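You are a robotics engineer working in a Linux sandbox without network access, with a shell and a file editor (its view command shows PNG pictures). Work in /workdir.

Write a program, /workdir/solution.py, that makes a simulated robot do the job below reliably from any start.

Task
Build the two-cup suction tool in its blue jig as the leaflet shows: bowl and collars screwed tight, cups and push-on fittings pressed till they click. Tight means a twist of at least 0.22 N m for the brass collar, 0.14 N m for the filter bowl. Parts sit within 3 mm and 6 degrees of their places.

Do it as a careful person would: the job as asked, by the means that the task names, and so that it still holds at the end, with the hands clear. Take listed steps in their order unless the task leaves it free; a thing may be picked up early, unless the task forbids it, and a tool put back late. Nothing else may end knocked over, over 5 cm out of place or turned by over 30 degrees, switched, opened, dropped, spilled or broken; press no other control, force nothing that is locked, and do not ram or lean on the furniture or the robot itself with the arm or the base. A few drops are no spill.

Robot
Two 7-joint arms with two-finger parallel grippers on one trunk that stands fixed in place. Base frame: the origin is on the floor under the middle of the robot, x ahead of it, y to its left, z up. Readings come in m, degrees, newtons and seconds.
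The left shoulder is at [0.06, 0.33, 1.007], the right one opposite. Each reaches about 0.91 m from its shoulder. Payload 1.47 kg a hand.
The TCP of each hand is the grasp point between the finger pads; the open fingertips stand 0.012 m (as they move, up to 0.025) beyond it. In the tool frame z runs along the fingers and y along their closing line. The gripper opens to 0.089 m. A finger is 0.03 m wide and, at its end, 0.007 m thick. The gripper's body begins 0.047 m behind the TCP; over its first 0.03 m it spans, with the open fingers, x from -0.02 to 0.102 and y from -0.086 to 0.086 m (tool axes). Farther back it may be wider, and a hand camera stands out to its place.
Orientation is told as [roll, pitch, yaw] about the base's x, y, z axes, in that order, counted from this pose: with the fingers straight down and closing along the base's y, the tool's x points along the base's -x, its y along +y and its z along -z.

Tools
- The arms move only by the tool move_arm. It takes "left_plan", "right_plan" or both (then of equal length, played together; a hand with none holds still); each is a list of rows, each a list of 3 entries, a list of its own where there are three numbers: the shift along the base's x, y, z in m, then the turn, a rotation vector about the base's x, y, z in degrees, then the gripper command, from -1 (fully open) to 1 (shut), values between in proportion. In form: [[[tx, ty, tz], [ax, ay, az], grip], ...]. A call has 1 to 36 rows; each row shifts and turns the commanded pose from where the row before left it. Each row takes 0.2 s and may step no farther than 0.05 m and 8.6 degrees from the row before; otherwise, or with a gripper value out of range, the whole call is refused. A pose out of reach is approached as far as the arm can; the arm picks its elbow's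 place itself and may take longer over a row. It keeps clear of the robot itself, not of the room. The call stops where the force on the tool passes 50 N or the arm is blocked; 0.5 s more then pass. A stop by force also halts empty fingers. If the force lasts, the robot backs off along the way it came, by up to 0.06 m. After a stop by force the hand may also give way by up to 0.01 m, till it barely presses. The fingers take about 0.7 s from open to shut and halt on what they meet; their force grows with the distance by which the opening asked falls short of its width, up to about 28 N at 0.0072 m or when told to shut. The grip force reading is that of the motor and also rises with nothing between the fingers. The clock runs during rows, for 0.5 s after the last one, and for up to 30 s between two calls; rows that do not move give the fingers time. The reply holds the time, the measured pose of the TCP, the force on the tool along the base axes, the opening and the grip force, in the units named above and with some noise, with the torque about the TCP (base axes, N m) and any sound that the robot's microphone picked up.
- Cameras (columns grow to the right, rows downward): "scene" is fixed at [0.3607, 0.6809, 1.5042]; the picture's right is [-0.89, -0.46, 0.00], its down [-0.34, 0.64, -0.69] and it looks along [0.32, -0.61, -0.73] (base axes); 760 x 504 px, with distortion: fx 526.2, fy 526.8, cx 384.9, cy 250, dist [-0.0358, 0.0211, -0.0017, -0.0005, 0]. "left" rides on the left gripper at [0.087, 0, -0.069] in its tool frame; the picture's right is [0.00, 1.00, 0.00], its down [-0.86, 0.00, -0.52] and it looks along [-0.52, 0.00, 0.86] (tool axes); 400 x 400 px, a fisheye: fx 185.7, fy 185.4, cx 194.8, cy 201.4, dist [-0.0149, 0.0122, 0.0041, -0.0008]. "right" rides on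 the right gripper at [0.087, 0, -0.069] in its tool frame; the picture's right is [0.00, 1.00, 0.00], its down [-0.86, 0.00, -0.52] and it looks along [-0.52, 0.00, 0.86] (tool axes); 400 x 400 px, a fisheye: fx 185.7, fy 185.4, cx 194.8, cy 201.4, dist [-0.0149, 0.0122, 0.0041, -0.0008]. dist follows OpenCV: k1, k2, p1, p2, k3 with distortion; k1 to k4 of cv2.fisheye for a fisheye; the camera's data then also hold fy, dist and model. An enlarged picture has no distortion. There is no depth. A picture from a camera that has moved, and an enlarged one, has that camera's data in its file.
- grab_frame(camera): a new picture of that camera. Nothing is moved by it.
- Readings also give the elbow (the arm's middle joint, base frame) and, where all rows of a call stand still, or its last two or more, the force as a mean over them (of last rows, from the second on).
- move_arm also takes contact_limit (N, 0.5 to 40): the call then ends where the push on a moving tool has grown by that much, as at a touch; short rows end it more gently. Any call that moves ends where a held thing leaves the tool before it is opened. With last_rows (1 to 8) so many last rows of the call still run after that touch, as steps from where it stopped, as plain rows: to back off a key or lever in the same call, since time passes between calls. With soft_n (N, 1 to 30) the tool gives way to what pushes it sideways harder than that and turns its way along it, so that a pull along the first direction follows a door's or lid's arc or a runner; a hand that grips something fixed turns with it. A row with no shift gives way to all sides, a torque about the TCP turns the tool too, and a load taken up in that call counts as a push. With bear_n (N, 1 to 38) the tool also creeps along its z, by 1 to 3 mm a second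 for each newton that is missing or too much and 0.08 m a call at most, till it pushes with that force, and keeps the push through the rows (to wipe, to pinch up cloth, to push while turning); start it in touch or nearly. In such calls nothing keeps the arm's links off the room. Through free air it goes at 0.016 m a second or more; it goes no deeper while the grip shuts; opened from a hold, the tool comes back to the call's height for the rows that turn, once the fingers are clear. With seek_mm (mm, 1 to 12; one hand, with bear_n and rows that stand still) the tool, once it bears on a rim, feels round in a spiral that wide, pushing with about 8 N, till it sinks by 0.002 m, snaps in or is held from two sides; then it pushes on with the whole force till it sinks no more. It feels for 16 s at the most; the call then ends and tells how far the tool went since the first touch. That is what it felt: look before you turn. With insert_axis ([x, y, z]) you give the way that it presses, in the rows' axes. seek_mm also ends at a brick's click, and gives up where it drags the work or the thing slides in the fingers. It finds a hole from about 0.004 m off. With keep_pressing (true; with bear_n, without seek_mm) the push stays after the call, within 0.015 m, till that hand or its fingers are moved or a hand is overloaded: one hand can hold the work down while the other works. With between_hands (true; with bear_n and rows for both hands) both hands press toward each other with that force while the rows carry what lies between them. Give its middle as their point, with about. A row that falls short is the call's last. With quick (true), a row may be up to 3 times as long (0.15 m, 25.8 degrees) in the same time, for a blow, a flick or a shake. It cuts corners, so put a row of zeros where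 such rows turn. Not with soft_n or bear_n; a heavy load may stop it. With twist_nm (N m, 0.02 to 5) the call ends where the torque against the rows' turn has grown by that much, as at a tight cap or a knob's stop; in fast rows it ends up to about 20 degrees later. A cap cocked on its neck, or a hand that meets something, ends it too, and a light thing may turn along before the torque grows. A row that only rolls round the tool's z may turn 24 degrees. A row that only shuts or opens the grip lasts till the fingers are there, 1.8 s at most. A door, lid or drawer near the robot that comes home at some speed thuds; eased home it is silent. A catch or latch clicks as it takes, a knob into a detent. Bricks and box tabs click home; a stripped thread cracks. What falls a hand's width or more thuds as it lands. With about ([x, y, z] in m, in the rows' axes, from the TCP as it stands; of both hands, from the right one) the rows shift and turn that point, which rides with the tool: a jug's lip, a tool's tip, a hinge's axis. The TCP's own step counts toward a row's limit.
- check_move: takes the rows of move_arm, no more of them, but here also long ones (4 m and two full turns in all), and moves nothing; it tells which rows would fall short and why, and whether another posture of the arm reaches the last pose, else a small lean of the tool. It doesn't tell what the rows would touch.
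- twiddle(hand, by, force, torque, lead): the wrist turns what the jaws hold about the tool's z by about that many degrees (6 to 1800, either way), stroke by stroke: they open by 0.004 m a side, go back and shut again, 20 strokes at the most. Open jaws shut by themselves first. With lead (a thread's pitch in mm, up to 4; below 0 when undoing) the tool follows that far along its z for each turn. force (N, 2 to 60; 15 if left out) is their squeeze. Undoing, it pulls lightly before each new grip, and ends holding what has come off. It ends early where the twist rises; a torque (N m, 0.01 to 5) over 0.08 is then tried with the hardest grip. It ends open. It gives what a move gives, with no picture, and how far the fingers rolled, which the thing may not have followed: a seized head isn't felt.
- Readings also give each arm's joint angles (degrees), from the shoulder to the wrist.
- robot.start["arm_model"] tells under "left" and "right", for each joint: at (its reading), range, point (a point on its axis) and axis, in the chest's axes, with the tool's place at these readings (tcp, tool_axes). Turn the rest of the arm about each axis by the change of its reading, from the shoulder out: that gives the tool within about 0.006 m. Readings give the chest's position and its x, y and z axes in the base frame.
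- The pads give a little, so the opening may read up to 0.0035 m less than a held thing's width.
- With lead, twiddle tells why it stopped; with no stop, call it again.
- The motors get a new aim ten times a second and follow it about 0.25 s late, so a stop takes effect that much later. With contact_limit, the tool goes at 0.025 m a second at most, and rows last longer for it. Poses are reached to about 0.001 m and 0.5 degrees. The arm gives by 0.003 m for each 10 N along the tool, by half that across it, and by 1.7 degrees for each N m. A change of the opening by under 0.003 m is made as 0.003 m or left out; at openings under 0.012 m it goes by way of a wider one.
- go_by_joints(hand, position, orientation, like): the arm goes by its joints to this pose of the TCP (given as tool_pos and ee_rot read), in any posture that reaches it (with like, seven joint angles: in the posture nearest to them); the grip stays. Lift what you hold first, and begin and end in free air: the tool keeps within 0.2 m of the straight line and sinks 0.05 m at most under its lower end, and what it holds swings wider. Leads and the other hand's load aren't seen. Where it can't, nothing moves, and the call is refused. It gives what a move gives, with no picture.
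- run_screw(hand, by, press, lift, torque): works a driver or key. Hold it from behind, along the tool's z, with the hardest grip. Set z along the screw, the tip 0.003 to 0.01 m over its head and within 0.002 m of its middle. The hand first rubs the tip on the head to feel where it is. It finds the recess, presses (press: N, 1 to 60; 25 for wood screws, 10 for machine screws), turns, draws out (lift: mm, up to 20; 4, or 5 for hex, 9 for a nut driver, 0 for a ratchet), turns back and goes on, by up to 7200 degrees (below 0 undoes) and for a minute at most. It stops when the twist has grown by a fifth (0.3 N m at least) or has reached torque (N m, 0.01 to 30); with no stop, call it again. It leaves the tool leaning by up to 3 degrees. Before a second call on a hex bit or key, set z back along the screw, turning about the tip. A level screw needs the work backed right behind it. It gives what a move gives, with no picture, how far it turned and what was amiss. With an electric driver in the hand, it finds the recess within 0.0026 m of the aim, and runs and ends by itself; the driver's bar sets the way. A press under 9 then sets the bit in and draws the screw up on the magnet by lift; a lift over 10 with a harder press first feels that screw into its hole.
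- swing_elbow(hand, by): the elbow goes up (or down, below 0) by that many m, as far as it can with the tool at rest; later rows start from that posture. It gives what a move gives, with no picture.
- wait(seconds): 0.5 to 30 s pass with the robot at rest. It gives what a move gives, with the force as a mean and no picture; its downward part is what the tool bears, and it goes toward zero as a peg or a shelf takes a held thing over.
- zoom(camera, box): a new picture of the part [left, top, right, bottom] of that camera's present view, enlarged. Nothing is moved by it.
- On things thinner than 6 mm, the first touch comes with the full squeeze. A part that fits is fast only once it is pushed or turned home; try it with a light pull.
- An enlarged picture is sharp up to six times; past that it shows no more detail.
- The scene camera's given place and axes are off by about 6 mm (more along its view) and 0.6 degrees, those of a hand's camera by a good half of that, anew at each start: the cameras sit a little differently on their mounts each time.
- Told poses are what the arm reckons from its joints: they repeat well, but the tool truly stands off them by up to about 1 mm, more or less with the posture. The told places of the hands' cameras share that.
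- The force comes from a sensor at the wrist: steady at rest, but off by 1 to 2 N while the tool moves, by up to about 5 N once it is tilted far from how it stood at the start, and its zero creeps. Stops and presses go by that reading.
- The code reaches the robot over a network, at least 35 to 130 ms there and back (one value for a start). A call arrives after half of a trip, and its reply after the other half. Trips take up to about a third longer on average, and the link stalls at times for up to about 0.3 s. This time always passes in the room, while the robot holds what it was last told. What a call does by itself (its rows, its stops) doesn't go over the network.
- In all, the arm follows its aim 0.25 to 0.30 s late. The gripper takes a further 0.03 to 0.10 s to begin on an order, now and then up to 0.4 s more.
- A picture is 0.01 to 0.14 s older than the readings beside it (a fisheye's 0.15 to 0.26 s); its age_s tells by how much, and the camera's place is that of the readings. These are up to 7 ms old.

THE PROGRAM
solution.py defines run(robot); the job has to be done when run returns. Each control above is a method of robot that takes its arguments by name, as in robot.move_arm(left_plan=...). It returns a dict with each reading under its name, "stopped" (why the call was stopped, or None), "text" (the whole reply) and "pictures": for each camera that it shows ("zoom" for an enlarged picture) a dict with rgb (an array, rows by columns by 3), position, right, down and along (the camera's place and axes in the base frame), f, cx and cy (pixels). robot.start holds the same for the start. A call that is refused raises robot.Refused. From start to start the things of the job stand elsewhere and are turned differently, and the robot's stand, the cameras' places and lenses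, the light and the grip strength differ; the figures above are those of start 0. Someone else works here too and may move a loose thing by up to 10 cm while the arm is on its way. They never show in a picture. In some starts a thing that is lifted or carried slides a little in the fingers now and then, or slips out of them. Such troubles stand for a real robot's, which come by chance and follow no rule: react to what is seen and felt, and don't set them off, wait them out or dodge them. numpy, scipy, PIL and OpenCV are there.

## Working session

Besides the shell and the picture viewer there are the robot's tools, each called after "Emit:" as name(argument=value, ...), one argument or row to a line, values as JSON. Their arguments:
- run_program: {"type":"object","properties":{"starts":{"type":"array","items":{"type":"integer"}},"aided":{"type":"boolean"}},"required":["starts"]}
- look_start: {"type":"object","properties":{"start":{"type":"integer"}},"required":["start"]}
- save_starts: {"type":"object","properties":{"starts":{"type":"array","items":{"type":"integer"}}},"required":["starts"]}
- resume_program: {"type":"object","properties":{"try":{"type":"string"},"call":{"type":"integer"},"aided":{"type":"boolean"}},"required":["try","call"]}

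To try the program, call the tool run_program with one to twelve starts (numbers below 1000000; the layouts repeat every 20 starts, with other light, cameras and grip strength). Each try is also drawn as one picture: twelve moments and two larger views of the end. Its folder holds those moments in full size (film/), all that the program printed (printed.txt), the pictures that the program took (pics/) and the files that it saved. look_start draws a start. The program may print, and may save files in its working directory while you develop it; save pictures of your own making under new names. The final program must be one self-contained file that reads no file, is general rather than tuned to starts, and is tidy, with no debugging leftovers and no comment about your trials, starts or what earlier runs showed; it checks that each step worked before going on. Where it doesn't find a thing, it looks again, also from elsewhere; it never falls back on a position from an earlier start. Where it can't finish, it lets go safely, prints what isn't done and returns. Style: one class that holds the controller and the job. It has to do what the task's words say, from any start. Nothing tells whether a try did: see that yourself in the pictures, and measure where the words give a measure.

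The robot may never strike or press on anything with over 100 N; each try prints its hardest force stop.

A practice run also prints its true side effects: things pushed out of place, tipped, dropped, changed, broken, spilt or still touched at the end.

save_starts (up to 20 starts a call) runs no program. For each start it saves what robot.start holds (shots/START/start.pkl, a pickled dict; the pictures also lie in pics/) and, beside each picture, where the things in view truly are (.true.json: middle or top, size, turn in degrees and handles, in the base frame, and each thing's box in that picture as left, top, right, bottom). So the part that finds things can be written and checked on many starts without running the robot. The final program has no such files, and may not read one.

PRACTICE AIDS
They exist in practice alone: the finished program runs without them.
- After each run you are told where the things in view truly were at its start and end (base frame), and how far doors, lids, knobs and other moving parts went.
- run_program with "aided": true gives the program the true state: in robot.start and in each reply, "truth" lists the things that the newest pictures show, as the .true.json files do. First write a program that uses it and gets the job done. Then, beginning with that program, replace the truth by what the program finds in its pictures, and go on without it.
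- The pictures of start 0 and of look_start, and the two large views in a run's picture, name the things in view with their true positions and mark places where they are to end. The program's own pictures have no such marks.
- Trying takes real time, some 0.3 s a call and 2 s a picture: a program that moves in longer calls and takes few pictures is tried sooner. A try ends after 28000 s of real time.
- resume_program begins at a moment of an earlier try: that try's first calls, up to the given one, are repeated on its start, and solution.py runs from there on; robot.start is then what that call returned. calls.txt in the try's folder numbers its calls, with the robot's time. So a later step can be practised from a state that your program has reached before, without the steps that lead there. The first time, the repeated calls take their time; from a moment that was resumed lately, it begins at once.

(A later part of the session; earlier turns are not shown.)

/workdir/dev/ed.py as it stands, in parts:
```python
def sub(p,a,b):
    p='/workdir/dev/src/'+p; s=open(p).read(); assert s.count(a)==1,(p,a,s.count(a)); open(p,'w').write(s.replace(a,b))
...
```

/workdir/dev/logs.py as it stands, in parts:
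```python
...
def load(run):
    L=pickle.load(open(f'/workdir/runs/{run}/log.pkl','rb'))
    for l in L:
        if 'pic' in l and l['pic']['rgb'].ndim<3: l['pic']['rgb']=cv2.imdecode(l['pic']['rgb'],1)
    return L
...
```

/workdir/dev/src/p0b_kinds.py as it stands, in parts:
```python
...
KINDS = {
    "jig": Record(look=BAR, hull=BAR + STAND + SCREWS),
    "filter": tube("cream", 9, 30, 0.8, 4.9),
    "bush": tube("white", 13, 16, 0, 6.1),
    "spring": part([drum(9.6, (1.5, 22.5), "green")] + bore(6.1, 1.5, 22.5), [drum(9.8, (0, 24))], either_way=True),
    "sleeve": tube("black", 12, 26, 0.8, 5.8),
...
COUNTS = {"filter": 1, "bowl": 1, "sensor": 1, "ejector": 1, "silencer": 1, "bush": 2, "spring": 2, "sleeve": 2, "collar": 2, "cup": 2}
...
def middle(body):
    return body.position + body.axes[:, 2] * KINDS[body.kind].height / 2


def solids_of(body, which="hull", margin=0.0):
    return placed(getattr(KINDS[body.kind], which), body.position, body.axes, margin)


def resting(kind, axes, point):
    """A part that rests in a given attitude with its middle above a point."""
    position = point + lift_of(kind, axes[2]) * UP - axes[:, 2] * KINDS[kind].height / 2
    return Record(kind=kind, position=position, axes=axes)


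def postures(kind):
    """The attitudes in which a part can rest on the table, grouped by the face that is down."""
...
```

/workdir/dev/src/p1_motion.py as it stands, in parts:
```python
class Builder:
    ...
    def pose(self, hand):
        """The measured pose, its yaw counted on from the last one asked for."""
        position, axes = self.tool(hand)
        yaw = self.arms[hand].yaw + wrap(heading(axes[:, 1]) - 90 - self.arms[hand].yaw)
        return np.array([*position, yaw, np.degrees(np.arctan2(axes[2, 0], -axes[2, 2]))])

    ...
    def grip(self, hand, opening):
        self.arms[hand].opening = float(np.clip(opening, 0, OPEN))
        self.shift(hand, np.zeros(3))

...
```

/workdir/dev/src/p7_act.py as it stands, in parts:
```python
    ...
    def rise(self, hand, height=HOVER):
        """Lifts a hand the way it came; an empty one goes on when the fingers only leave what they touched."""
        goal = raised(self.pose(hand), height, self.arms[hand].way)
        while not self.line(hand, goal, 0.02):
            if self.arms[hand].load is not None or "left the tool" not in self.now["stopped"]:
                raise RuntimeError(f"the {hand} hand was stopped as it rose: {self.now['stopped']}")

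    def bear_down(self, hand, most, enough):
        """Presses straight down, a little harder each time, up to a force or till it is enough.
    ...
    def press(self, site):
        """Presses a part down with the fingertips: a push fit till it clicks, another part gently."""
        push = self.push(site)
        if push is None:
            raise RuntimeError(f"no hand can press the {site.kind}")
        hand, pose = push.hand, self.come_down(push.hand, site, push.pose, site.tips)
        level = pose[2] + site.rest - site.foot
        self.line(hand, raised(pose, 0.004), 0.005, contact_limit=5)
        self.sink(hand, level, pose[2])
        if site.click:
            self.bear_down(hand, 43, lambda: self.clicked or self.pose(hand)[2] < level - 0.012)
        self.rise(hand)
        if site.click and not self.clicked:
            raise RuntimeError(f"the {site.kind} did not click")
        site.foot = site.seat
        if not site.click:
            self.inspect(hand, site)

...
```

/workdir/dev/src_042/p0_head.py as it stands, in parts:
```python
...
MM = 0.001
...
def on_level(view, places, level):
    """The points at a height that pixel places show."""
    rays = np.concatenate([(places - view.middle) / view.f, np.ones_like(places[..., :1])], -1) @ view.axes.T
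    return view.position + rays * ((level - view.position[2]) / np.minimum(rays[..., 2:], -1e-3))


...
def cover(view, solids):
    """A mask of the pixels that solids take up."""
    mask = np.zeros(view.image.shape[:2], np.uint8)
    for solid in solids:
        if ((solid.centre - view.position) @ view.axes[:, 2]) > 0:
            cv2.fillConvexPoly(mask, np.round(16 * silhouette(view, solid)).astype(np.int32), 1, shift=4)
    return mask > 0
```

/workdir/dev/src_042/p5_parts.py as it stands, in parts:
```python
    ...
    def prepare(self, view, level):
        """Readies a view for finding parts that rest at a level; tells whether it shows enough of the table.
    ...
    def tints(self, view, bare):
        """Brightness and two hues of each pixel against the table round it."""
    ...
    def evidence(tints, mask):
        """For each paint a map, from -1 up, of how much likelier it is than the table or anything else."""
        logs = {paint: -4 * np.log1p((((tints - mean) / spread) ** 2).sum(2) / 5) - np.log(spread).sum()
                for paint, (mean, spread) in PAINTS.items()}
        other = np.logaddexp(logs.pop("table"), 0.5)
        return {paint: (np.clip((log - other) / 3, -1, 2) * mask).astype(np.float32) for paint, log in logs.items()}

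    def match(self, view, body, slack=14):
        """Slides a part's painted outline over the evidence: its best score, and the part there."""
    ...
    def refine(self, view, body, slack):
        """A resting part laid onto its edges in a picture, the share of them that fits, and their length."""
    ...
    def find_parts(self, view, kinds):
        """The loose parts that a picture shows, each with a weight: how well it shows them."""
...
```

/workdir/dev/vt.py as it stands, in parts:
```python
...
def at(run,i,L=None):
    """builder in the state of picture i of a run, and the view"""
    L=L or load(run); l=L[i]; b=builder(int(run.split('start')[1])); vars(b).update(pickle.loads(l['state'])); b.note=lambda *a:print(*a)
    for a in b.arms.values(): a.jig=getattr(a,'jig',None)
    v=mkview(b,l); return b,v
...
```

```bash
cd /workdir/dev; cat vt.py ed.py t49.py t46.py t47.py; cat src/p4_find.py
```

```text
import pickle,numpy as np,time,types,sys,json
from logs import *
np.set_printoptions(precision=2,suppress=True,linewidth=170)
exec(''.join(open('/workdir/dev/src/'+n).read() for n in ('p0_head.py','p0b_kinds.py','p1_motion.py','p2_vision.py','p3_look.py','p4_find.py','p5_parts.py','p6_plan.py','p7_act.py','p8_job.py')))
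def builder(s=0):
    return Builder(types.SimpleNamespace(start=pickle.load(open(f'/workdir/shots/{s%20}/start.pkl','rb'))))
def mkview(b,l):
    b.tool=lambda h:l['tool']; b.width=lambda h:l['width']
    v=b.view(l['hand'],l['pic']); v.rgb=l['pic']['rgb']; v.log=l; return v
def draw(v,places,k=2,col=(0,255,0),im=None,gam=0.7):
    if im is None: im=cv2.resize(np.clip((v.rgb/255.)**gam*260,0,255).astype(np.uint8),None,fx=k,fy=k,interpolation=cv2.INTER_CUBIC)
    for p in places.reshape(-1,2):
        x,y=((p+0.5)*k-0.5).round().astype(int)
        if 0<=x<im.shape[1] and 0<=y<im.shape[0]: im[y,x]=col
    return im
def rect(v,o,u,w,ur,wr,k,grid=10):
    U,V=np.meshgrid(np.arange(ur[0]*k,ur[1]*k)/k,np.arange(wr[0]*k,wr[1]*k)/k)
    P=o+U[...,None]*np.array(u)/1000+V[...,None]*np.array(w)/1000
    im=cv2.remap(v.rgb,pixels(v,P).astype(np.float32),None,cv2.INTER_CUBIC); im=np.clip((im/255.)**0.7*270,0,255).astype(np.uint8); ov=im.copy()
    for a in range(int(np.ceil(ur[0]/grid))*grid,int(ur[1]),grid):
        x=int((a-ur[0])*k); cv2.line(ov,(x,0),(x,im.shape[0]),(0,255,0),1)
        for o_ in (im,ov): cv2.putText(o_,str(a),(x+1,10),0,0.35,(255,255,0),1)
    for a in range(int(np.ceil(wr[0]/grid))*grid,int(wr[1]),grid):
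        y=int((a-wr[0])*k); cv2.line(ov,(0,y),(im.shape[1],y),(0,255,0),1)
        for o_ in (im,ov): cv2.putText(o_,str(a),(1,y-1),0,0.35,(255,255,0),1)
    return cv2.addWeighted(im,0.8,ov,0.2,0)
RUNS={0:'016',1:'016',2:'015',3:'016',4:'016',6:'016',8:'016',9:'016',12:'016',15:'016',17:'016'}
def survey(s): return load(f'{RUNS[s]}_start{s}')
def barpos(L):
    p=np.array([t for l in L for t in l['truth'] if t['name']=='tool bar'][0]['centre']); p[2]=0.806; return p
def dimedges(b,v,make,d0,pos,axes,others=()):
    """edge samples with their derivative by the dims"""
    base=placed(make(d0),pos,axes); out=[]
    var=[placed(make(d0+0.01*e),pos,axes) for e in np.eye(len(d0))]
    P=[];N=[];D=[]
    for i,s in enumerate(base):
        e=b.edges(v,[s],[*(base if s.paint!='inner' else []),*others])
        if not len(e.points): continue
        loc=(e.points-s.centre)@s.axes/np.maximum(s.half,1e-9)
        P.append(e.points);N.append(e.normals); D.append(np.stack([(w[i].centre+(loc*w[i].half)@w[i].axes.T-e.points)/0.01 for w in var],-1))
    return Record(view=v,points=np.vstack(P),normals=np.vstack(N),D=np.vstack(D))

NAMES={'guide bush':'bush','stem spring':'spring','stem sleeve':'sleeve','filter element':'filter','brass collar':'collar','bellows cup':'cup','filter bowl':'bowl','vacuum sensor':'sensor','vacuum ejector':'ejector','bronze silencer':'silencer'}
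def truebody(t):
    k=NAMES[t['name']]; c=np.array(t['centre'])
    if t['tilt']>45: ax=turn([0,0,t['yaw']+90])@turn([90,0,0])
    else: ax=turn([0,0,t['yaw']])
    return Record(kind=k,position=c-ax[:,2]*KINDS[k].height/2,axes=ax)
def ready(s):
    """builder with calibrated eyes, and the log"""
    L=survey(s); b=builder(s); c=pickle.load(open('/workdir/dev/cal.pkl','rb'))[s]
    for h in HANDS: b.arms[h].eye=c[h][0]; b.jig=b.arms[h].jig=c[h][1]
    return b,L
def at(run,i,L=None):
    """builder in the state of picture i of a run, and the view"""
    L=L or load(run); l=L[i]; b=builder(int(run.split('start')[1])); vars(b).update(pickle.loads(l['state'])); b.note=lambda *a:print(*a)
    for a in b.arms.values(): a.jig=getattr(a,'jig',None)
    v=mkview(b,l); return b,v
def truth_near(v,kind,p):
    T=[t for t in v.log['truth'] if NAMES.get(t['name'])==kind]
    return min(T,key=lambda t:np.linalg.norm(p-t['centre'])) if T else None
def crop(im,c,h,size=None):
    c=np.array(c).round().astype(int); o=cv2.getRectSubPix(im,(2*int(h),2*int(h)),(float(c[0]),float(c[1])))
    return o if size is None else cv2.resize(o,(size,size),interpolation=cv2.INTER_AREA)
def world(s):
    w=pickle.load(open('/workdir/dev/world.pkl','rb'))[s]; b=builder(s); b.jig,b.leaflet,b.table.front=w['jig'],w['leaflet'],w['front']
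    b.table.sides=b.jig.position[1]+np.array([-0.71,0.71]); b.loose=[truebody(t) for t in w['parts']]; b.note=lambda *a:None; return b
def sub(p,a,b):
    p='/workdir/dev/src/'+p; s=open(p).read(); assert s.count(a)==1,(p,a,s.count(a)); open(p,'w').write(s.replace(a,b))
def cut(p,a,b,new):
    p='/workdir/dev/src/'+p; s=open(p).read(); i=s.index(a); j=s.index(b,i) if b else len(s); open(p,'w').write(s[:i]+new+s[j:])
from t48 import *
for n,(s,b,part) in enumerate(cases()):
    if n%2!=int(sys.argv[1]): continue
    t=time.time(); out=[n,*tell(s,b,part)]
    for k in range(5):
        g=b.grasps(part,thorough=True); g=min(g,key=lambda g:g.cost) if g else None
        if g: out+=['GRASP',g.skew,g.offset==BY_CORNER,round(float(g.cost),1)]; break
        d=b.shoving(part) if len(sys.argv)>2 else None
        if not d: out+=['STUCK']; break
        part.position=part.position+d.way; out+=[(d.hand[0],*d.pose[3:].round().tolist(),*(d.way[:2]*100).round().tolist())]
    print(*out,round(time.time()-t),flush=True)
from vt import *
run=sys.argv[1]; L=load(run); ims=[]
for i,l in enumerate(L):
    if int(sys.argv[3])<=l['call']<=int(sys.argv[4]):
        T=[t for t in l['truth'] or [] if sys.argv[2] in t['name']]
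        b,v=at(run,i,L)
        for t in [t for t in T if t["centre"][2]<0.8]:
            p=pixels(v,np.array(t['centre']))
            if (p>0).all() and (p<v.image.shape[1::-1]).all():
                b.prepare(v,0.74); bare=v.clear; im=np.clip((v.rgb/255.)**0.7*260,0,255).astype(np.uint8)
                im[cv2.morphologyEx(bare.astype(np.uint8),cv2.MORPH_GRADIENT,np.ones((2,2)))>0]=(255,0,255)
                c=crop(im,p,70,280); cv2.putText(c,str(i),(2,14),0,0.5,(255,255,0),1); ims.append(c); print(i,l['tag'],b.table.front,t['centre'])
show(ims[:12],4)
from vt import *
run,name,kind=sys.argv[1:4]; L=load(run); ims=[]
for i,l in enumerate(L):
    if int(sys.argv[4])<=l['call']<=int(sys.argv[5]):
        T=[t for t in l['truth'] or [] if name in t['name']]
        b,v=at(run,i,L)
        for t in [t for t in T if t["centre"][2]<0.83]:
            p=pixels(v,np.array(t['centre']))
            if (p>0).all() and (p<v.image.shape[1::-1]).all():
                im=np.clip((v.rgb/255.)**0.7*260,0,255).astype(np.uint8)
                c=crop(im,p,60,240); cv2.putText(c,str(i),(2,14),0,0.5,(255,255,0),1); ims.append(c); res=[]
                for level in (0.74,):
                    if b.prepare(v,level): res+=[(level,((middle(p)-t["centre"])/MM).round(1).tolist(),float(p.axes[2,2].round(1)),float(round(p.quality,2)),round(p.merit)) for p in b.find_parts(v,[kind])]
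                print(i,l['tag'],t['centre'],t['tilt'],res)
show(ims[:10],5)

    # ---- finding the jig, the leaflet and the table's edge

    @staticmethod
    def plain_tints(view):
        """Brightness and two hues of each pixel against the picture's usual colour."""
        return (np.log((view.image / np.median(view.image, (0, 1)) + 0.1) / 1.1) @ HUES).astype(np.float32)

    def find_jig(self, view):
        """The jig, from the two blue blocks at the ends of its bar, or None."""
        tints, top = self.plain_tints(view), self.table.z + BAR_TOP
        blue = cv2.dilate((tints[..., 1] < -0.25).astype(np.uint8), np.ones((5, 5)))
        spots = on_level(view, cv2.connectedComponentsWithStats(blue)[3][1:], top)
        best, found = 0.45, None
        for a, b in combinations(spots, 2):
            if not 0.24 < np.linalg.norm(a - b) < 0.33:
                continue
            jig = Record(kind="jig", position=(a + b) / 2, axes=turn([0, 0, heading(a - b) - 90]))
            edge = self.edges(view, placed(BAR[:1] + STAND, jig.position, jig.axes))

            def where(edge, change):
                return pixels(view, moved(edge.points, change, jig.position))

            changes = np.array([(x, y, 0, 0, 0, yaw) for x, y in grid(18, 3, 2) for yaw in range(-4, 5, 2)])
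            change, share = self.fit([edge], where, [9, 9, 0, 0, 0, 3], self.search(edge, where, changes), (2, 1.5))
            if share > best:
                best, found = share, shifted(jig, change, jig.position)
        if found is not None:
            head = np.hstack([grid(0.008, 0.004, 2) + (0, 0.06), np.full((25, 1), 0.005)])
            near, far = (sample(tints, pixels(view, found.position + side * head @ found.axes.T))[:, 0].mean()
                         for side in (np.array([1, 1, 1]), np.array([-1, -1, 1])))
            found.axes = found.axes @ turn([0, 0, 0 if near > far else 180])
        return found

    def find_leaflet(self, view):
        """The leaflet, from the outline of its bright front behind the jig, or None."""
        tints = cv2.GaussianBlur(self.plain_tints(view), (0, 0), 1)
        paper = tints[..., 0] + tints[..., 1]
        foot = [[(0, y, 6 * way) for y in range(-195, 200, 30)] for way in (1, -1)]
        sides = [[(0, side * (210 - 6 * way), z) for z in range(15, 200, 25) for side in (-1, 1)] for way in (1, -1)]
        rim = np.concatenate([foot, sides], 1) * MM @ SHEET[0].axes.T
        places = np.array(list(product(np.arange(0.05, 0.42, 0.007), np.arange(-0.35, 0.36, 0.009), [-BAR_TOP])))
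        best, found = 0.06, None
        for yaw in range(-45, 46, 2):
            axes = turn([0, 0, yaw])
            values = sample(paper, pixels(view, (self.jig.position + places)[:, None, None] + rim @ axes.T))
            scores = np.clip(values[:, 0] - values[:, 1], -0.15, 0.15).mean(1)
            if scores.max() > best:
                best, found = scores.max(), Record(kind="leaflet", position=self.jig.position + places[scores.argmax()], axes=axes)
        return found

    def find_front(self, view):
        """Where the table ends toward the robot."""
        xs = self.jig.position[0] - np.arange(0.06, 0.45, 0.003)
        ys = self.jig.position[1] + np.arange(-0.35, 0.35, 0.01)
        places = pixels(view, np.stack(np.broadcast_arrays(xs[:, None], ys, self.table.z), -1))
        seen = sample((~cover(view, view.fingers)).astype(np.float32), places) > 0.9
        seen &= ((places > 0) & (places < view.image.shape[1::-1])).all(2)
        grey = (np.abs(sample(self.plain_tints(view), places)) < (0.45, 0.12, 0.08)).all(2)
        ended = (grey & seen).sum(1) <= 0.4 * seen.sum(1)
        return xs[ended.argmax() if ended.any() else -1]

    def register(self, hand, views):
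        """Lays the bar onto views of it by moving the jig and a hand's camera; tells the share that fits."""
        jig, arm = self.jig, self.arms[hand]
        bar, stand = (placed(solids, jig.position, jig.axes) for solids in (BAR, STAND))
        edges = [self.edges(self.corrected(view, arm.eye), bar, stand) for view in views]
        for index, edge in enumerate(edges):
            places = pixels(edge.view, edge.points)
            shift = self.search(edge, lambda _, step: places + step, grid(36, 2, 2))
            edge.stance, edge.target = 12 + 3 * (index // 2), places + shift

        def where(edge, change):
            view = self.corrected(copy(edge.view), change[6:12])
            return pixels(view, moved(edge.points, change, jig.position) + change[edge.stance:][:3] * MM)

        def misses(change):
            return np.concatenate([(where(e, change) - e.target).mean(0) for e in edges] + [change / (spread + 1e-3)])

        spread = np.array([5, 5, 0, 0, 0, 1] + [3, 3, 3, 0.4, 0.4, 0.4] + [0.5] * (3 * len(views) // 2))
        start = least_squares(misses, np.zeros(len(spread)), loss="soft_l1").x
        change, share = self.fit(edges, where, spread, start, (4, 3, 2, 2, 1.5))
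        arm.eye, self.jig = change[6:12], shifted(jig, change, jig.position)
        self.note("register", hand, share, change[:12], np.abs(change[12:]).max())
        return share

    def calibrate(self, hand):
        """Finds from views of the bar how a hand's camera sits and where the jig is for that arm."""
        tries = [(0.0, self.arms[hand].eye, self.jig)]
        for _ in range(3):
            views = self.bar_views(hand)
            for _ in range(2 if len(views) > 4 else 0):
                tries.append((self.register(hand, views), self.arms[hand].eye, self.jig))
            share, self.arms[hand].eye, self.jig = max(tries, key=lambda attempt: attempt[0])
            self.arms[hand].jig = self.jig
            if share > 0.68:
                return
        if share < 0.5:
            raise RuntimeError(f"the {hand} camera does not show the bar well enough")
```

```bash
cd /workdir/dev; python3 - <<'EOF'
from ed import *
sub('p7_act.py','''            self.bear_down(hand, 43, lambda: self.clicked or self.pose(hand)[2] < level - 0.012)
        self.rise(hand)''','''            self.bear_down(hand, 43, lambda: self.clicked or self.pose(hand)[2] < level - 0.012)
            self.grip(hand, 1.6 * site.tips)
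        self.rise(hand)''')
sub('p7_act.py','''        """Presses a part down with the fingertips: a push fit till it clicks, another part gently."""''','''        """Presses a part down with the fingertips: a push fit till it clicks, another part gently.

        A hard push can spread the fingers round the part, so they open before the hand rises.
        """''')
EOF
grep -n "CHAOS\|HUNT\|TROUBLE" ../runs/048_start85/notes.txt | cut -c1-200 | tail -14;  grep -n "CHAOS\|HUNT\|TROUBLE" ../runs/048_start97/notes.txt | cut -c1-200 | tail -14; cat logs.py
```

```text
115:646 1229 HUNTED False [([0.597, 0.128, 0.758], 180)]
116:646 1229 TROUBLE no loose sensor is to be seen
118:646 1229 HUNT sensor [0.595 0.123 0.748]
132:759 1448 HUNTED False [([0.597, 0.128, 0.758], 180)]
133:759 1448 TROUBLE no loose sensor is to be seen
135:759 1448 HUNT sensor [0.594 0.123 0.748]
149:872 1670 HUNTED False [([0.597, 0.128, 0.758], 180)]
150:872 1670 TROUBLE no loose sensor is to be seen
152:872 1670 HUNT sensor [0.595 0.122 0.748]
166:985 1891 HUNTED False [([0.597, 0.128, 0.758], 180)]
167:985 1891 TROUBLE no loose sensor is to be seen
169:985 1891 HUNT sensor [0.595 0.123 0.748]
182:1098 2112 HUNTED False [([0.597, 0.128, 0.758], 180)]
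183:1098 2112 TROUBLE no loose sensor is to be seen
437:1368 2426 HUNTED False [([0.68, 0.165, 0.897], 0), ([0.76, -0.178, 0.767], 133)]
438:1368 2426 TROUBLE no loose cup is to be seen
440:1368 2426 HUNT cup None
447:1477 2609 HUNTED False [([0.68, 0.165, 0.897], 0), ([0.76, -0.178, 0.767], 133)]
448:1477 2609 TROUBLE no loose cup is to be seen
450:1477 2609 HUNT cup None
457:1585 2790 HUNTED False [([0.68, 0.165, 0.897], 0), ([0.76, -0.178, 0.767], 133)]
458:1585 2790 TROUBLE no loose cup is to be seen
460:1585 2790 HUNT cup None
467:1691 2967 HUNTED False [([0.68, 0.165, 0.897], 0), ([0.76, -0.178, 0.767], 133)]
468:1691 2967 TROUBLE no loose cup is to be seen
470:1691 2967 HUNT cup None
477:1798 3148 HUNTED False [([0.68, 0.165, 0.897], 0), ([0.76, -0.178, 0.767], 133)]
478:1798 3148 TROUBLE no loose cup is to be seen
import pickle,cv2,numpy as np,glob,sys
def load(run):
    L=pickle.load(open(f'/workdir/runs/{run}/log.pkl','rb'))
    for l in L:
        if 'pic' in l and l['pic']['rgb'].ndim<3: l['pic']['rgb']=cv2.imdecode(l['pic']['rgb'],1)
    return L
def tile(ims,cols):
    h=max(i.shape[0] for i in ims); w=max(i.shape[1] for i in ims)
    M=np.zeros((h*((len(ims)+cols-1)//cols),w*cols,3),np.uint8)
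    for i,im in enumerate(ims): M[i//cols*h:i//cols*h+im.shape[0],i%cols*w:i%cols*w+im.shape[1]]=im
    return M
def show(ims,cols,out='/workdir/dev/m.png'): cv2.imwrite(out,tile(ims,cols)[...,::-1])
```

```bash
cd /workdir/dev; grep -n "" ../runs/048_start85/notes.txt | sed -n 20,66p | cut -c1-170; OMP_NUM_THREADS=1 python3 t47.py 048_start85 "vacuum sensor" sensor 646 759 | cut -c1-220
```

```text
20:109 171 slide [0 0 0 0 0 0] 1.0
21:109 171 load bowl [-1.031 -0.858  0.472  0.    -0.437  0.   ] 0.786
22:109 171 inhand 30 [0.4 0.2 0. ] 1
23:113 178 advance bowl 14
24:113 178 move left bowl [  0.579  -0.078   0.788 270.172   0.   ] [  0.68    0.1     0.862 270.      0.   ] 0.173
25:127 205 sight [-0.075  0.     0.   ]
26:128 205 slide [0 0 0 0 0 0] 1.0
27:128 205 load bowl [-0.253  0.486  0.173  0.    -0.277  0.   ] 0.839
28:128 205 inhand 32 [-0.  -0.7  0.2] 0
29:129 205 bar 891 [-0.181  0.04  -0.179  0.     0.     0.   ] 0.725
30:129 205 barerr [ 1.5 -0.5]
31:138 218 sink False 0.03 [-0.5  0.4 -0.4]
32:141 221 inspect bowl 0.815 -0.148
33:141 221 advance bowl 13
34:145 227 bar 779 [ 0.757  0.114 -0.31   0.     0.     0.   ] 0.89
35:145 227 barerr [ 2.3 -0.4]
36:150 238 turn 19.998 929.998 0.016 [-6.761  1.907  4.203] True
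37:154 250 turn 19.599 789.198 0.013 [-9.157  1.908  5.502] True
38:158 263 turn 20.1 649.099 0.038 [-8.258  2.205  5.6  ] True
39:162 275 turn 20.099 509.098 0.04 [-10.16    3.907   6.203] True
40:166 287 turn 20.1 369.299 0.028 [-9.457  2.805  5.699] True
41:170 300 turn 19.899 229.198 0.033 [-8.36   2.407  3.103] True
42:174 313 turn 20.1 89.299 0.019 [-9.559  4.205  2.901] True
43:178 325 turn 79.098 8.499 -0.121 [-1.194 -0.462 -0.902] False
44:179 326 turn 77.898 7.298 0.158 [-1.394 -0.354 -0.902] True
45:180 327 turn 75.798 5.198 0.178 [-1.096  0.26  -0.502] True
46:181 327 turn 73.898 3.298 0.198 [-1.097 -0.027 -0.302] True
47:182 328 turn 71.998 1.398 0.208 [-0.898  0.387 -0.402] True
48:184 331 screwed bowl [([0.68, 0.101, 0.835], 0)]
49:184 331 advance sensor 13
50:184 331 move left sensor [ 0.581  0.118  0.767 26.133  0.   ] [ 0.578 -0.079  0.767 20.     0.   ] 7.532
51:199 356 CHAOS sensor from [-0.101  0.049  0.073] to (array([-0.085,  0.087,  0.018]), 180)
52:199 356 TROUBLE the left arm was stopped on its way: chaos
53:199 356 advance sensor 12
54:199 356 HUNT sensor [0.581 0.059 0.813]
55:202 361 MISFIND 37 bush vacuum sensor [  2.661   2.975 -10.   ] 0.892 0.54
56:205 366 bar 908 [-0.014 -0.298 -0.375  0.     0.     0.   ] 0.611
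57:205 366 barerr [ 2.3 -0.7]
58:205 366 inspect sensor 0.038 -0.089
59:208 370 bar 713 [-0.031 -0.021 -0.251  0.     0.     0.   ] 0.548
60:208 370 barerr [ 2.2 -0.7]
61:208 370 inspect sensor 0.033 0.234
62:220 386 MISFIND 43 bush vacuum sensor [  5.263  -4.405 -10.   ] 0.86 0.581
63:228 399 MISFIND 45 sleeve stem sleeve [ 0.8   -3.453 -1.   ] 0.846 0.657
64:244 432 MISFIND 49 bush vacuum sensor [ -2.573  -5.839 -10.   ] 0.686 0.471
65:280 514 MISFIND 57 bush vacuum sensor [  4.58    3.052 -10.   ] 0.865 0.505
66:289 529 MISFIND 59 bush vacuum sensor [  3.352   4.504 -10.   ] 0.833 0.432
145 look_at [0.597, 0.128, 0.758] 180 []
148 look_at [0.597, 0.128, 0.758] 180 []
151 look_at [0.597, 0.128, 0.758] 180 []
156 round_jig [0.597, 0.128, 0.758] 180 []
157 round_jig [0.597, 0.128, 0.758] 180 []
158 round_jig [0.597, 0.128, 0.758] 180 []
159 round_jig [0.597, 0.128, 0.758] 180 []
160 round_jig [0.597, 0.128, 0.758] 180 []
165 look_at [0.597, 0.128, 0.758] 180 []
167 look_at [0.597, 0.128, 0.758] 180 []
169 look_at [0.597, 0.128, 0.758] 180 []
```

View /workdir/dev/m.png

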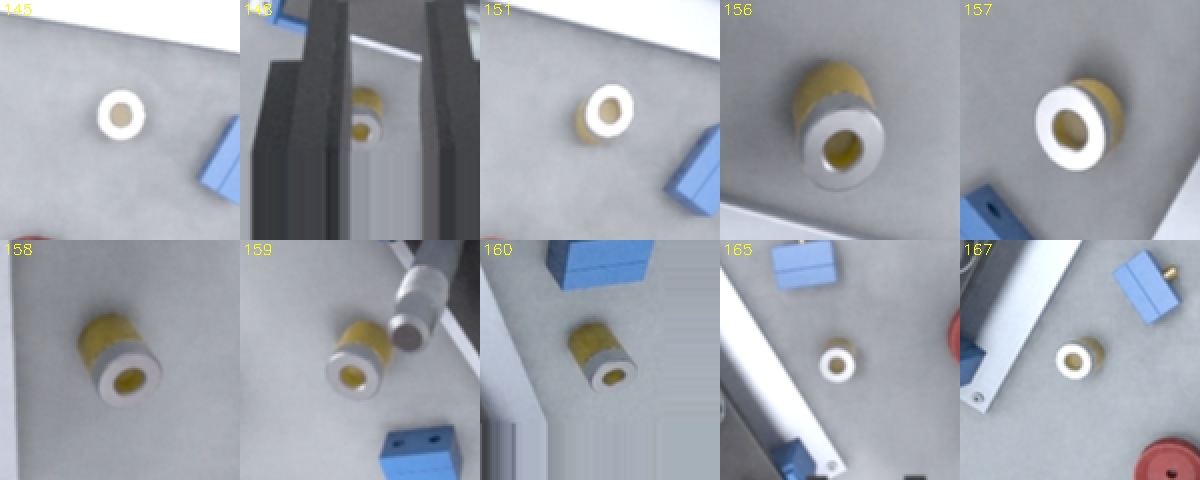

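```bash
cd /workdir/dev; cat > t59.py <<'EOF'
from vt import *
run,name,kind=sys.argv[1:4]; L=load(run)
for i in map(int,sys.argv[4:]):
    b,v=at(run,i,L); T=[t for t in v.log['truth'] if name in t['name'] and t['centre'][2]<0.8][0]; c=np.array(T['centre'])
    if not b.prepare(v,0.74): print(i,'noprep'); continue
    known=KINDS[kind]; blurred=cv2.GaussianBlur(v.evidence[known.mark],(0,0),2*v.scale)
    _,_,stats,centres=cv2.connectedComponentsWithStats((blurred>0.15).astype(np.uint8))
    print(i,'scale',round(v.scale,2),'blobs',[(int(s[4]/v.scale**2),((on_level(v,p,0.752)-c)/MM).round().tolist()) for s,p in zip(stats[1:],centres[1:]) if s[4]>10*v.scale**2])
    for k in (kind,'bush'):
      for g in postures(k)[:2]:
        sc,fill,body=b.match(v,resting(k,g[0],np.append(c[:2],0.74)))
        body,share,length=b.refine(v,body,1.5); s2,f2,_=b.match(v,body,0)
        print('   ',k,g[0][2,2].round(),round(sc),round(fill,2),((middle(body)-c)/MM).round(1),'share',round(share,2),round(length),'score',round(s2),round(f2,2),'merit',round(s2+5*length*(share-0.7)))
    m=cover(v,[solids_of(resting(kind,postures(kind)[1][0],np.append(c[:2],0.74)),'look')[1]])
    tt=b.tints(v,v.plain); print('   tints',np.percentile(tt[m],(10,50,90),axis=0).T.round(2).tolist())
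EOF
OMP_NUM_THREADS=1 python3 t59.py 048_start85 "vacuum sensor" sensor 145 151 156 157 158 160 165
```

```text
145 scale 0.94 blobs [(527, [-87.0, 122.0, -6.0])]
    sensor 1.0 -488 -0.97 [ 8.1 -2.2  0. ] share 0.52 261 score -490 -0.97 merit -728
    sensor -1.0 4 0.01 [ 2.4 -0.7  0. ] share 0.94 211 score 1 0.0 merit 253
    bush 1.0 461 0.87 [  2.2  -0.7 -10. ] share 0.83 162 score 464 0.87 merit 568
    bush 0.0 343 0.78 [ 0.9 -4.  -5. ] share 0.53 205 score 284 0.65 merit 114
   tints [[-0.09, 0.3, 0.38], [0.03, 0.08, 0.27], [0.0, 0.01, 0.04]]
151 scale 0.91 blobs []
    sensor 1.0 -531 -0.86 [ 3.  -0.6  0. ] share 0.54 314 score -555 -0.89 merit -806
    sensor -1.0 -63 -0.1 [ 2.7 -2.6  0. ] share 0.65 320 score -93 -0.15 merit -169
    bush 1.0 506 0.88 [  5.4  -4.1 -10. ] share 0.79 213 score 468 0.79 merit 565
    bush 0.0 348 0.71 [ 4.4 -1.2 -5. ] share 0.53 210 score 290 0.59 merit 117
   tints [[-0.31, -0.01, 0.42], [0.07, 0.09, 0.41], [0.01, 0.02, 0.08]]
156 scale 1.37 blobs [(22, [-9.0, -2.0, -6.0])]
    sensor 1.0 -607 -0.7 [-0.4 -2.5  0. ] share 0.55 318 score -585 -0.7 merit -828
    sensor -1.0 -250 -0.29 [ 1.6 -0.6  0. ] share 0.74 278 score -255 -0.29 merit -202
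    bush 1.0 36 0.05 [ -3.3 -16.7 -10. ] share 0.17 187 score 28 0.04 merit -465
    bush 0.0 -3 -0.01 [ -3.9 -15.4  -5. ] share 0.12 188 score -56 -0.1 merit -601
   tints [[-0.82, -0.33, 0.2], [0.01, 0.11, 0.82], [-0.01, 0.02, 0.23]]
157 scale 1.24 blobs []
    sensor 1.0 -491 -0.73 [2.3 0.7 0. ] share 0.62 304 score -501 -0.74 merit -615
    sensor -1.0 108 0.16 [ 0.3 -0.5  0. ] share 0.62 272 score 112 0.16 merit 3
    bush 1.0 406 0.68 [ -2.6  -5.5 -10. ] share 0.63 194 score 424 0.71 merit 353
    bush 0.0 302 0.57 [-2.9 -5.1 -5. ] share 0.29 194 score 295 0.53 merit -104
   tints [[-0.48, 0.04, 0.66], [0.03, 0.1, 0.69], [-0.0, 0.02, 0.18]]
158 scale 1.18 blobs []
    sensor 1.0 -629 -0.64 [ 3.1 -5.7  0. ] share 0.64 329 score -641 -0.65 merit -737
    sensor -1.0 -240 -0.24 [ 1.3 -1.1  0. ] share 0.94 298 score -238 -0.24 merit 126
    bush 1.0 27 0.04 [  3.6 -13.  -10. ] share 0.27 195 score -4 -0.01 merit -426
    bush 0.0 -86 -0.12 [-12.6 -13.6  -5. ] share 0.14 195 score -26 -0.04 merit -570
   tints [[-0.89, -0.49, -0.01], [-0.01, 0.2, 1.0], [-0.02, 0.04, 0.32]]
160 scale 1.27 blobs [(12, [4.0, -8.0, -6.0])]
    sensor 1.0 -504 -0.55 [ 0.6 -7.4  0. ] share 0.68 291 score -501 -0.55 merit -524
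    sensor -1.0 -152 -0.17 [-0.5 -1.8  0. ] share 0.91 318 score -167 -0.18 merit 163
    bush 1.0 -85 -0.13 [ -6.3  26.4 -10. ] share 0.49 212 score -110 -0.17 merit -336
    bush 0.0 -34 -0.05 [-7.4 21.  -5. ] share 0.44 208 score -64 -0.1 merit -339
   tints [[-0.77, -0.44, 0.11], [-0.03, 0.36, 1.02], [-0.01, 0.09, 0.32]]
165 scale 0.79 blobs [(316, [-90.0, 121.0, -6.0])]
    sensor 1.0 -624 -0.86 [5.5 4.7 0. ] share 0.71 303 score -679 -0.91 merit -662
    sensor -1.0 -45 -0.06 [ 1.7 -1.   0. ] share 0.75 307 score -46 -0.06 merit 37
    bush 1.0 334 0.51 [  4.8   3.2 -10. ] share 0.84 213 score 333 0.5 merit 480
    bush 0.0 280 0.5 [ 3.7  3.1 -5. ] share 0.58 216 score 284 0.49 merit 153
   tints [[-0.45, 0.02, 0.46], [0.03, 0.09, 0.36], [-0.0, 0.01, 0.07]]
```

```bash
cd /workdir/dev; grep -n "" ../runs/048_start97/notes.txt | sed -n 385,412p | cut -c1-170; OMP_NUM_THREADS=1 python3 t47.py 048_start97 "bellows cup" cup 1150 1368 | cut -c1-220
```

```text
385:1013 1846 slide [-3  0  4  0  0  0] 1.0236939
386:1013 1846 load cup [ 0.052 -0.97   0.264  0.     0.548  0.   ] 0.532
387:1013 1846 inhand 147 [ 0.3 -0.5  0.4] 0
388:1014 1846 bar 717 [-0.186  0.728 -0.241  0.     0.     0.   ] 0.88
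389:1014 1846 barerr [0.6 0.5]
390:1023 1857 sink True -0.599 [ 0.9   -1.1    2.101]
391:1026 1860 inspect cup 0.875 0.999
392:1026 1860 advance cup 0
393:1030 1863 bar 883 [-0.396 -0.243  0.599  0.     0.     0.   ] 0.702
394:1030 1863 barerr [0.3 0.3]
395:1034 1870 sink False 1.423 [-0.101  0.1    0.7  ]
396:1035 1871 bear [-0.4  0.3  0. ] [ 0.201 -0.501  2.6  ]
397:1036 1872 bear [-0.2  0.2 -0.1] [-0.799  0.099  4.8  ]
398:1037 1872 bear [-0.2  0.2 -0.1] [0.202 0.199 6.701]
399:1038 1873 bear [-0.1  0.  -0.2] [-0.597  0.299  8.801]
400:1039 1874 bear [-0.1  0.1 -0.3] [-0.396 -0.001 10.802]
401:1041 1875 bear [-0.1 -0.1  0. ] [-0.4   -0.001  2.8  ]
402:1042 1876 bear [0.3 0.  0. ] [ 0.001 -0.601  5.   ]
403:1043 1877 bear [0.1 0.  0. ] [0.102 0.099 6.801]
404:1044 1878 bear [ 0.2 -0.1 -0.1] [-0.398  0.199  9.001]
405:1045 1878 bear [ 0.2  0.  -0.2] [-0.396 -0.202 10.902]
406:1046 1879 bear [ 0.1 -0.1 -0.2] [ 0.005  0.299 13.002]
407:1047 1879 HEARD ['heard: snap']
408:1047 1880 bear [-0.9  1.6 -1.3] [ 0.005  2.101 15.203]
409:1049 1883 advance cup 0
410:1049 1883 HUNT cup [0.793 0.45  0.752]
411:1057 1894 bar 675 [-0.001 -0.279 -0.041  0.     0.     0.   ] 0.484
412:1057 1894 barerr [ 0.9 -0.2]
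181 look_at [0.76, -0.178, 0.767] 133 []
182 look_at [0.76, -0.178, 0.767] 133 []
190 round_jig [0.76, -0.178, 0.767] 133 []
191 round_jig [0.76, -0.178, 0.767] 133 []
193 round_jig [0.76, -0.178, 0.767] 133 []
206 look_at [0.76, -0.178, 0.767] 133 []
207 look_at [0.76, -0.178, 0.767] 133 []
215 round_jig [0.76, -0.178, 0.767] 133 []
216 round_jig [0.76, -0.178, 0.767] 133 []
218 round_jig [0.76, -0.178, 0.767] 133 []
```

View /workdir/dev/m.png

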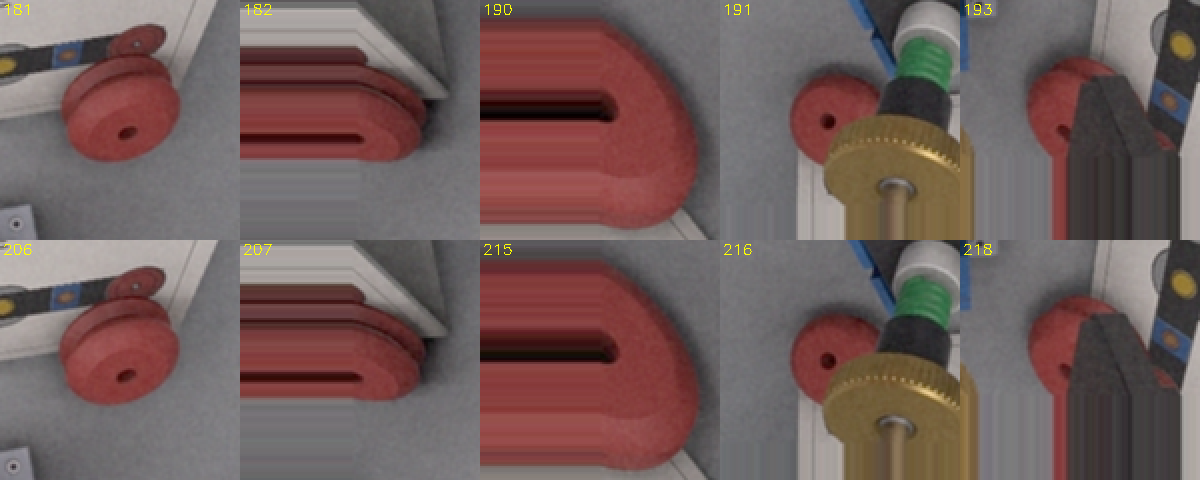

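```bash
cd /workdir/dev; grep -n "cup" ../runs/048_start97/notes.txt | head -24 | cut -c1-190; OMP_NUM_THREADS=1 python3 - <<'EOF'
from logs import *
L=load('048_start97'); last=None
for i,l in enumerate(L):
    T=sorted((t['centre'],t['tilt']) for t in l['truth'] or [] if 'cup' in t['name'])
    s=str(T)
    if s!=last and l['call']<1100: print(i,l['tag'],l['call'],l['hand'],s)
    last=s
EOF
```

```text
5:60 89 MISFIND 21 sleeve bellows cup [-6.256 38.847  0.   ] 0.56 0.237
346:834 1454 advance cup 2
347:834 1454 move right cup [  0.701  -0.18    0.77  210.     20.   ] [  0.679  -0.087   0.915 210.     20.   ] 0.354
350:844 1470 advance cup 1
351:844 1470 HUNT cup [ 0.684 -0.165  0.899]
352:847 1473 MISFIND 110 cup bellows cup [  2.72    0.027 -11.   ] 0.703 0.393
354:847 1473 advance cup 2
355:847 1473 move right cup [  0.736  -0.181   0.777 180.     20.   ] [  0.583  -0.186   0.777 180.     20.   ] 20.053
356:851 1486 MISFIND 111 cup bellows cup [  3.976  -0.369 -11.   ] 0.415 0.334
357:851 1486 MISFIND 111 bowl bellows cup [ 22.412 -41.726  -5.5  ] 0.377 0.275
358:851 1486 advance cup 3
359:851 1486 move right cup [  0.695  -0.194   0.772 247.5    20.   ] [0.025 0.    0.   ] 21.842
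360:855 1521 MISFIND 112 cup bellows cup [  2.363  -1.997 -11.   ] 0.396 0.303
361:855 1521 advance cup 3
362:855 1521 move right cup [  0.734  -0.18    0.784 165.     35.   ] [  0.582  -0.19    0.784 200.     35.   ] 32.745
363:860 1537 MISFIND 113 cup bellows cup [  3.803  -2.006 -11.   ] 0.431 0.369
364:860 1537 advance cup 3
365:860 1537 move right cup [  0.696  -0.203   0.772  67.5   -20.   ] [0.024 0.006 0.   ] 22.339
366:873 1589 advance cup 2
367:873 1589 move right cup [  0.737  -0.183   0.777 180.     20.   ] [  0.583  -0.186   0.777 180.     20.   ] 7.127
368:877 1600 advance cup 1
369:877 1600 HUNT cup [ 0.746 -0.183  0.752]
372:885 1614 inspect cup 0.042 -0.61
375:888 1621 inspect cup 0.16 -0.047
0 get_bearings 6 left [([0.701, -0.179, 0.752], 0), ([0.79, 0.45, 0.752], 0)]
110 look_at 847 right [([0.742, -0.181, 0.763], 150), ([0.79, 0.45, 0.752], 0)]
115 look_at 873 right [([0.76, -0.178, 0.767], 133), ([0.79, 0.45, 0.752], 0)]
147 sight 1013 left [([0.606, 0.166, 0.916], 0), ([0.76, -0.178, 0.767], 133)]
149 examine 1026 left [([0.68, 0.166, 0.898], 0), ([0.76, -0.178, 0.767], 133)]
151 look_at 1052 left [([0.68, 0.165, 0.897], 0), ([0.76, -0.178, 0.767], 133)]
```

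```bash
cd /workdir/dev; ls ../runs | sed 's/_start.*//' | sort | uniq -c | awk '$1>=4{printf "%s:%s ",$2,$1}'; echo; cat > t60.py <<'EOF'
import pickle,glob,sys,numpy as np,os,re
from collections import Counter
for d in sorted(glob.glob('/workdir/runs/0[2-4]*')):
    if not os.path.exists(d+'/log.pkl') or int(os.path.basename(d)[:3])<int(sys.argv[1]): continue
    try: L=pickle.load(open(d+'/log.pkl','rb'))
    except Exception: continue
    C=Counter()
    for l in L:
        for t in l.get('truth') or []:
            if 'tilt' in t and t['name']!='tool bar' and t['centre'][2]<0.8 and 8<t['tilt']%90<82 and np.linalg.norm(l['tool'][0]-t['centre'])>0.06:
                C[t['name'],tuple(t['centre']),t['tilt']]+=1
    bar=[t['centre'] for l in L for t in l.get('truth') or [] if t['name']=='tool bar']
    for (n,c,tl),k in C.items():
        if k>=2: print(os.path.basename(d),n,((np.array(c)-bar[0]+(0,0,0.085))*1000).round(),tl,k)
EOF
python3 t60.py 26
```

```text
016:10 019:9 026:12 028:12 030:12 042:12 043:12 045:4 048:10 
042_start66 vacuum ejector [-109.  -10.   15.] 139 2
048_start97 bellows cup [  62. -221.   23.] 150 5
048_start97 bellows cup [  80. -218.   27.] 133 212
```

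```bash
cd /workdir/dev; cp -r src src_048; cat > t61.py <<'EOF'
# finder regression: python3 t61.py out.pkl part nparts
from vt import *
import glob,os
out=[];runs=sorted(glob.glob('/workdir/runs/043*')+glob.glob('/workdir/runs/048*'))[int(sys.argv[2])::int(sys.argv[3])]
for d in runs:
    run=os.path.basename(d); L=load(run); idx=[i for i,l in enumerate(L) if l['tag'] in('look_at','look_again','round_jig')]
    idx=idx[:8]+idx[8:60:4]
    for i in idx:
        b,v=at(run,i,L); t0=time.time()
        if not b.prepare(v,0.74): continue
        P=b.find_parts(v,COUNTS); T=[t for t in v.log['truth'] if t['name'] in NAMES and t['centre'][2]<0.78]
        out.append(dict(run=run,i=i,tag=v.log['tag'],t=time.time()-t0,T=T,P=[(p.kind,middle(p),p.axes,p.quality,p.weight,p.merit) for p in P]))
pickle.dump(out,open(sys.argv[1]+sys.argv[2],'wb'))
EOF
cat > t62.py <<'EOF'
import pickle,sys,numpy as np
from collections import Counter
NAMES={'guide bush':'bush','stem spring':'spring','stem sleeve':'sleeve','filter element':'filter','brass collar':'collar','bellows cup':'cup','filter bowl':'bowl','vacuum sensor':'sensor','vacuum ejector':'ejector','bronze silencer':'silencer'}
def get(n): return {(o['run'],o['i']):o for k in '01' for o in pickle.load(open(n+k,'rb'))}
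def judge(o):
    good,bad={},[]
    for k,c,ax,q,w,m in o['P']:
        t=min(o['T'],key=lambda t:np.linalg.norm(c-t['centre']),default=None)
        if t is None: bad.append((k,None,round(q,2))); continue
        e=np.linalg.norm(c-t['centre'])*1000; tl=np.degrees(np.arccos(np.clip(ax[2,2],-1,1))); dt=abs(tl-t['tilt'])
        if k in('filter','bush','spring','sleeve','collar'): dt=min(dt,abs(180-tl-t['tilt']))
        if NAMES[t['name']]==k and e<6 and dt<15: good[k,tuple(t['centre'])]=w
        else: bad.append((k,NAMES[t['name']],int(e),int(tl),t['tilt'],float(round(q,2)),float(round(w,2))))
    return good,bad
R=[get(n) for n in sys.argv[1:]]
for r in R:
    J=[judge(o) for o in r.values()]; print(len(r),'good',sum(len(g) for g,b in J),'bad',sum(len(b) for g,b in J),'time',round(np.mean([o['t'] for o in r.values()]),2),dict(Counter(k[0] for g,b in J for k in g)))
if len(R)>1:
    for key in R[0]:
        (g0,b0),(g1,b1)=judge(R[0][key]),judge(R[1][key])
        if set(g0)!=set(g1) or len(b0)!=len(b1): print(key,'lost',[k[0] for k in set(g0)-set(g1)],'won',[k[0] for k in set(g1)-set(g0)],b0,'->',b1)
else:
    for key,o in R[0].items():
        if judge(o)[1]: print(key,o['tag'],judge(o)[1])
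EOF
export OMP_NUM_THREADS=1; time (python3 t61.py /tmp/f0_ 0 2 & python3 t61.py /tmp/f0_ 1 2; wait); python3 t62.py /tmp/f0_ | cut -c1-200
```

```text
350 good 1076 bad 41 time 0.85 {'cup': 145, 'sleeve': 149, 'sensor': 72, 'spring': 149, 'bush': 142, 'collar': 143, 'filter': 62, 'silencer': 83, 'ejector': 74, 'bowl': 57}
('043_start71', 9) look_at [('cup', 'cup', 18, 89, 0, 0.41, 0.07)]
('043_start71', 22) look_at [('sleeve', 'sleeve', 2, 89, 0, 0.83, 0.48)]
('043_start71', 23) look_at [('ejector', 'ejector', 8, 89, 90, 0.78, 0.39)]
('043_start78', 9) look_at [('spring', 'spring', 4, 89, 0, 0.5, 0.14)]
('043_start78', 11) look_at [('bowl', 'bowl', 5, 0, 91, 0.64, 0.27)]
('043_start80', 21) look_at [('sleeve', 'bowl', 18, 89, 91, 0.83, 0.46)]
('043_start84', 11) look_at [('bush', 'bush', 7, 89, 0, 0.93, 0.45)]
('043_start84', 21) look_at [('sleeve', 'ejector', 47, 89, 90, 0.48, 0.18)]
('043_start84', 24) look_at [('bush', 'ejector', 27, 89, 90, 0.56, 0.19)]
('048_start81', 11) look_at [('spring', 'spring', 3, 89, 0, 0.87, 0.3)]
('048_start81', 21) look_at [('spring', 'spring', 3, 89, 0, 0.91, 0.69)]
('048_start81', 33) look_again [('bowl', 'bowl', 12, 89, 91, 0.46, 0.38)]
('048_start85', 22) look_at [('sleeve', 'sleeve', 3, 89, 0, 0.84, 0.53)]
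('048_start85', 23) look_at [('filter', 'collar', 10, 89, 0, 0.47, 0.14)]
('048_start85', 37) look_at [('bush', 'sensor', 10, 0, 180, 0.89, 0.54)]
('048_start85', 43) look_at [('bush', 'sensor', 12, 0, 180, 0.86, 0.58)]
('048_start85', 59) look_at [('bush', 'sensor', 11, 0, 180, 0.83, 0.43)]
('048_start85', 73) look_at [('filter', 'collar', 9, 89, 0, 0.49, 0.18)]
('048_start85', 85) look_at [('bush', 'collar', 13, 89, 0, 0.46, 0.18)]
('048_start88', 68) look_again [('sleeve', None, np.float64(0.53)), ('bush', None, np.float64(0.76))]
('048_start90', 68) look_at [('collar', None, np.float64(0.99)), ('collar', None, np.float64(0.99)), ('bush', None, np.float64(0.87)), ('spring', None, np.float64(1.0))]
('048_start90', 89) look_again [('sleeve', 'sleeve', 2, 89, 0, 0.4, 0.31)]
('043_start72', 12) look_at [('spring', 'spring', 2, 89, 0, 0.73, 0.41)]
('043_start77', 22) look_at [('spring', 'spring', 3, 89, 0, 0.92, 0.34)]
('043_start79', 11) look_at [('sleeve', 'sleeve', 4, 89, 0, 0.7, 0.18)]
('043_start82', 12) look_at [('filter', 'collar', 7, 89, 0, 0.55, 0.22)]
('043_start87', 102) look_again [('sleeve', 'cup', 39, 89, 0, 0.34, 0.21)]
('048_start83', 58) look_at [('sensor', 'sensor', 12, 0, 0, 0.94, 0.83)]
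('048_start83', 86) round_jig [('sensor', 'sensor', 12, 0, 0, 0.62, 0.56)]
('048_start86', 21) look_at [('ejector', 'ejector', 7, 89, 90, 0.83, 0.45)]
('048_start89', 9) look_at [('bowl', 'bowl', 6, 89, 91, 0.36, 0.08)]
('048_start89', 12) look_at [('bush', 'collar', 14, 89, 0, 0.64, 0.33), ('filter', 'collar', 7, 89, 0, 0.57, 0.26)]
('048_start89', 116) look_again [('collar', None, np.float64(0.86))]
('048_start97', 21) look_at [('sleeve', 'cup', 39, 89, 0, 0.56, 0.24)]
('048_start97', 24) look_at [('sleeve', 'sleeve', 2, 89, 0, 0.8, 0.47)]
('048_start97', 112) look_again [('cup', 'cup', 11, 180, 150, 0.4, 0.3)]
real	2m43.282s
user	5m4.238s
sys	0m1.813s
```

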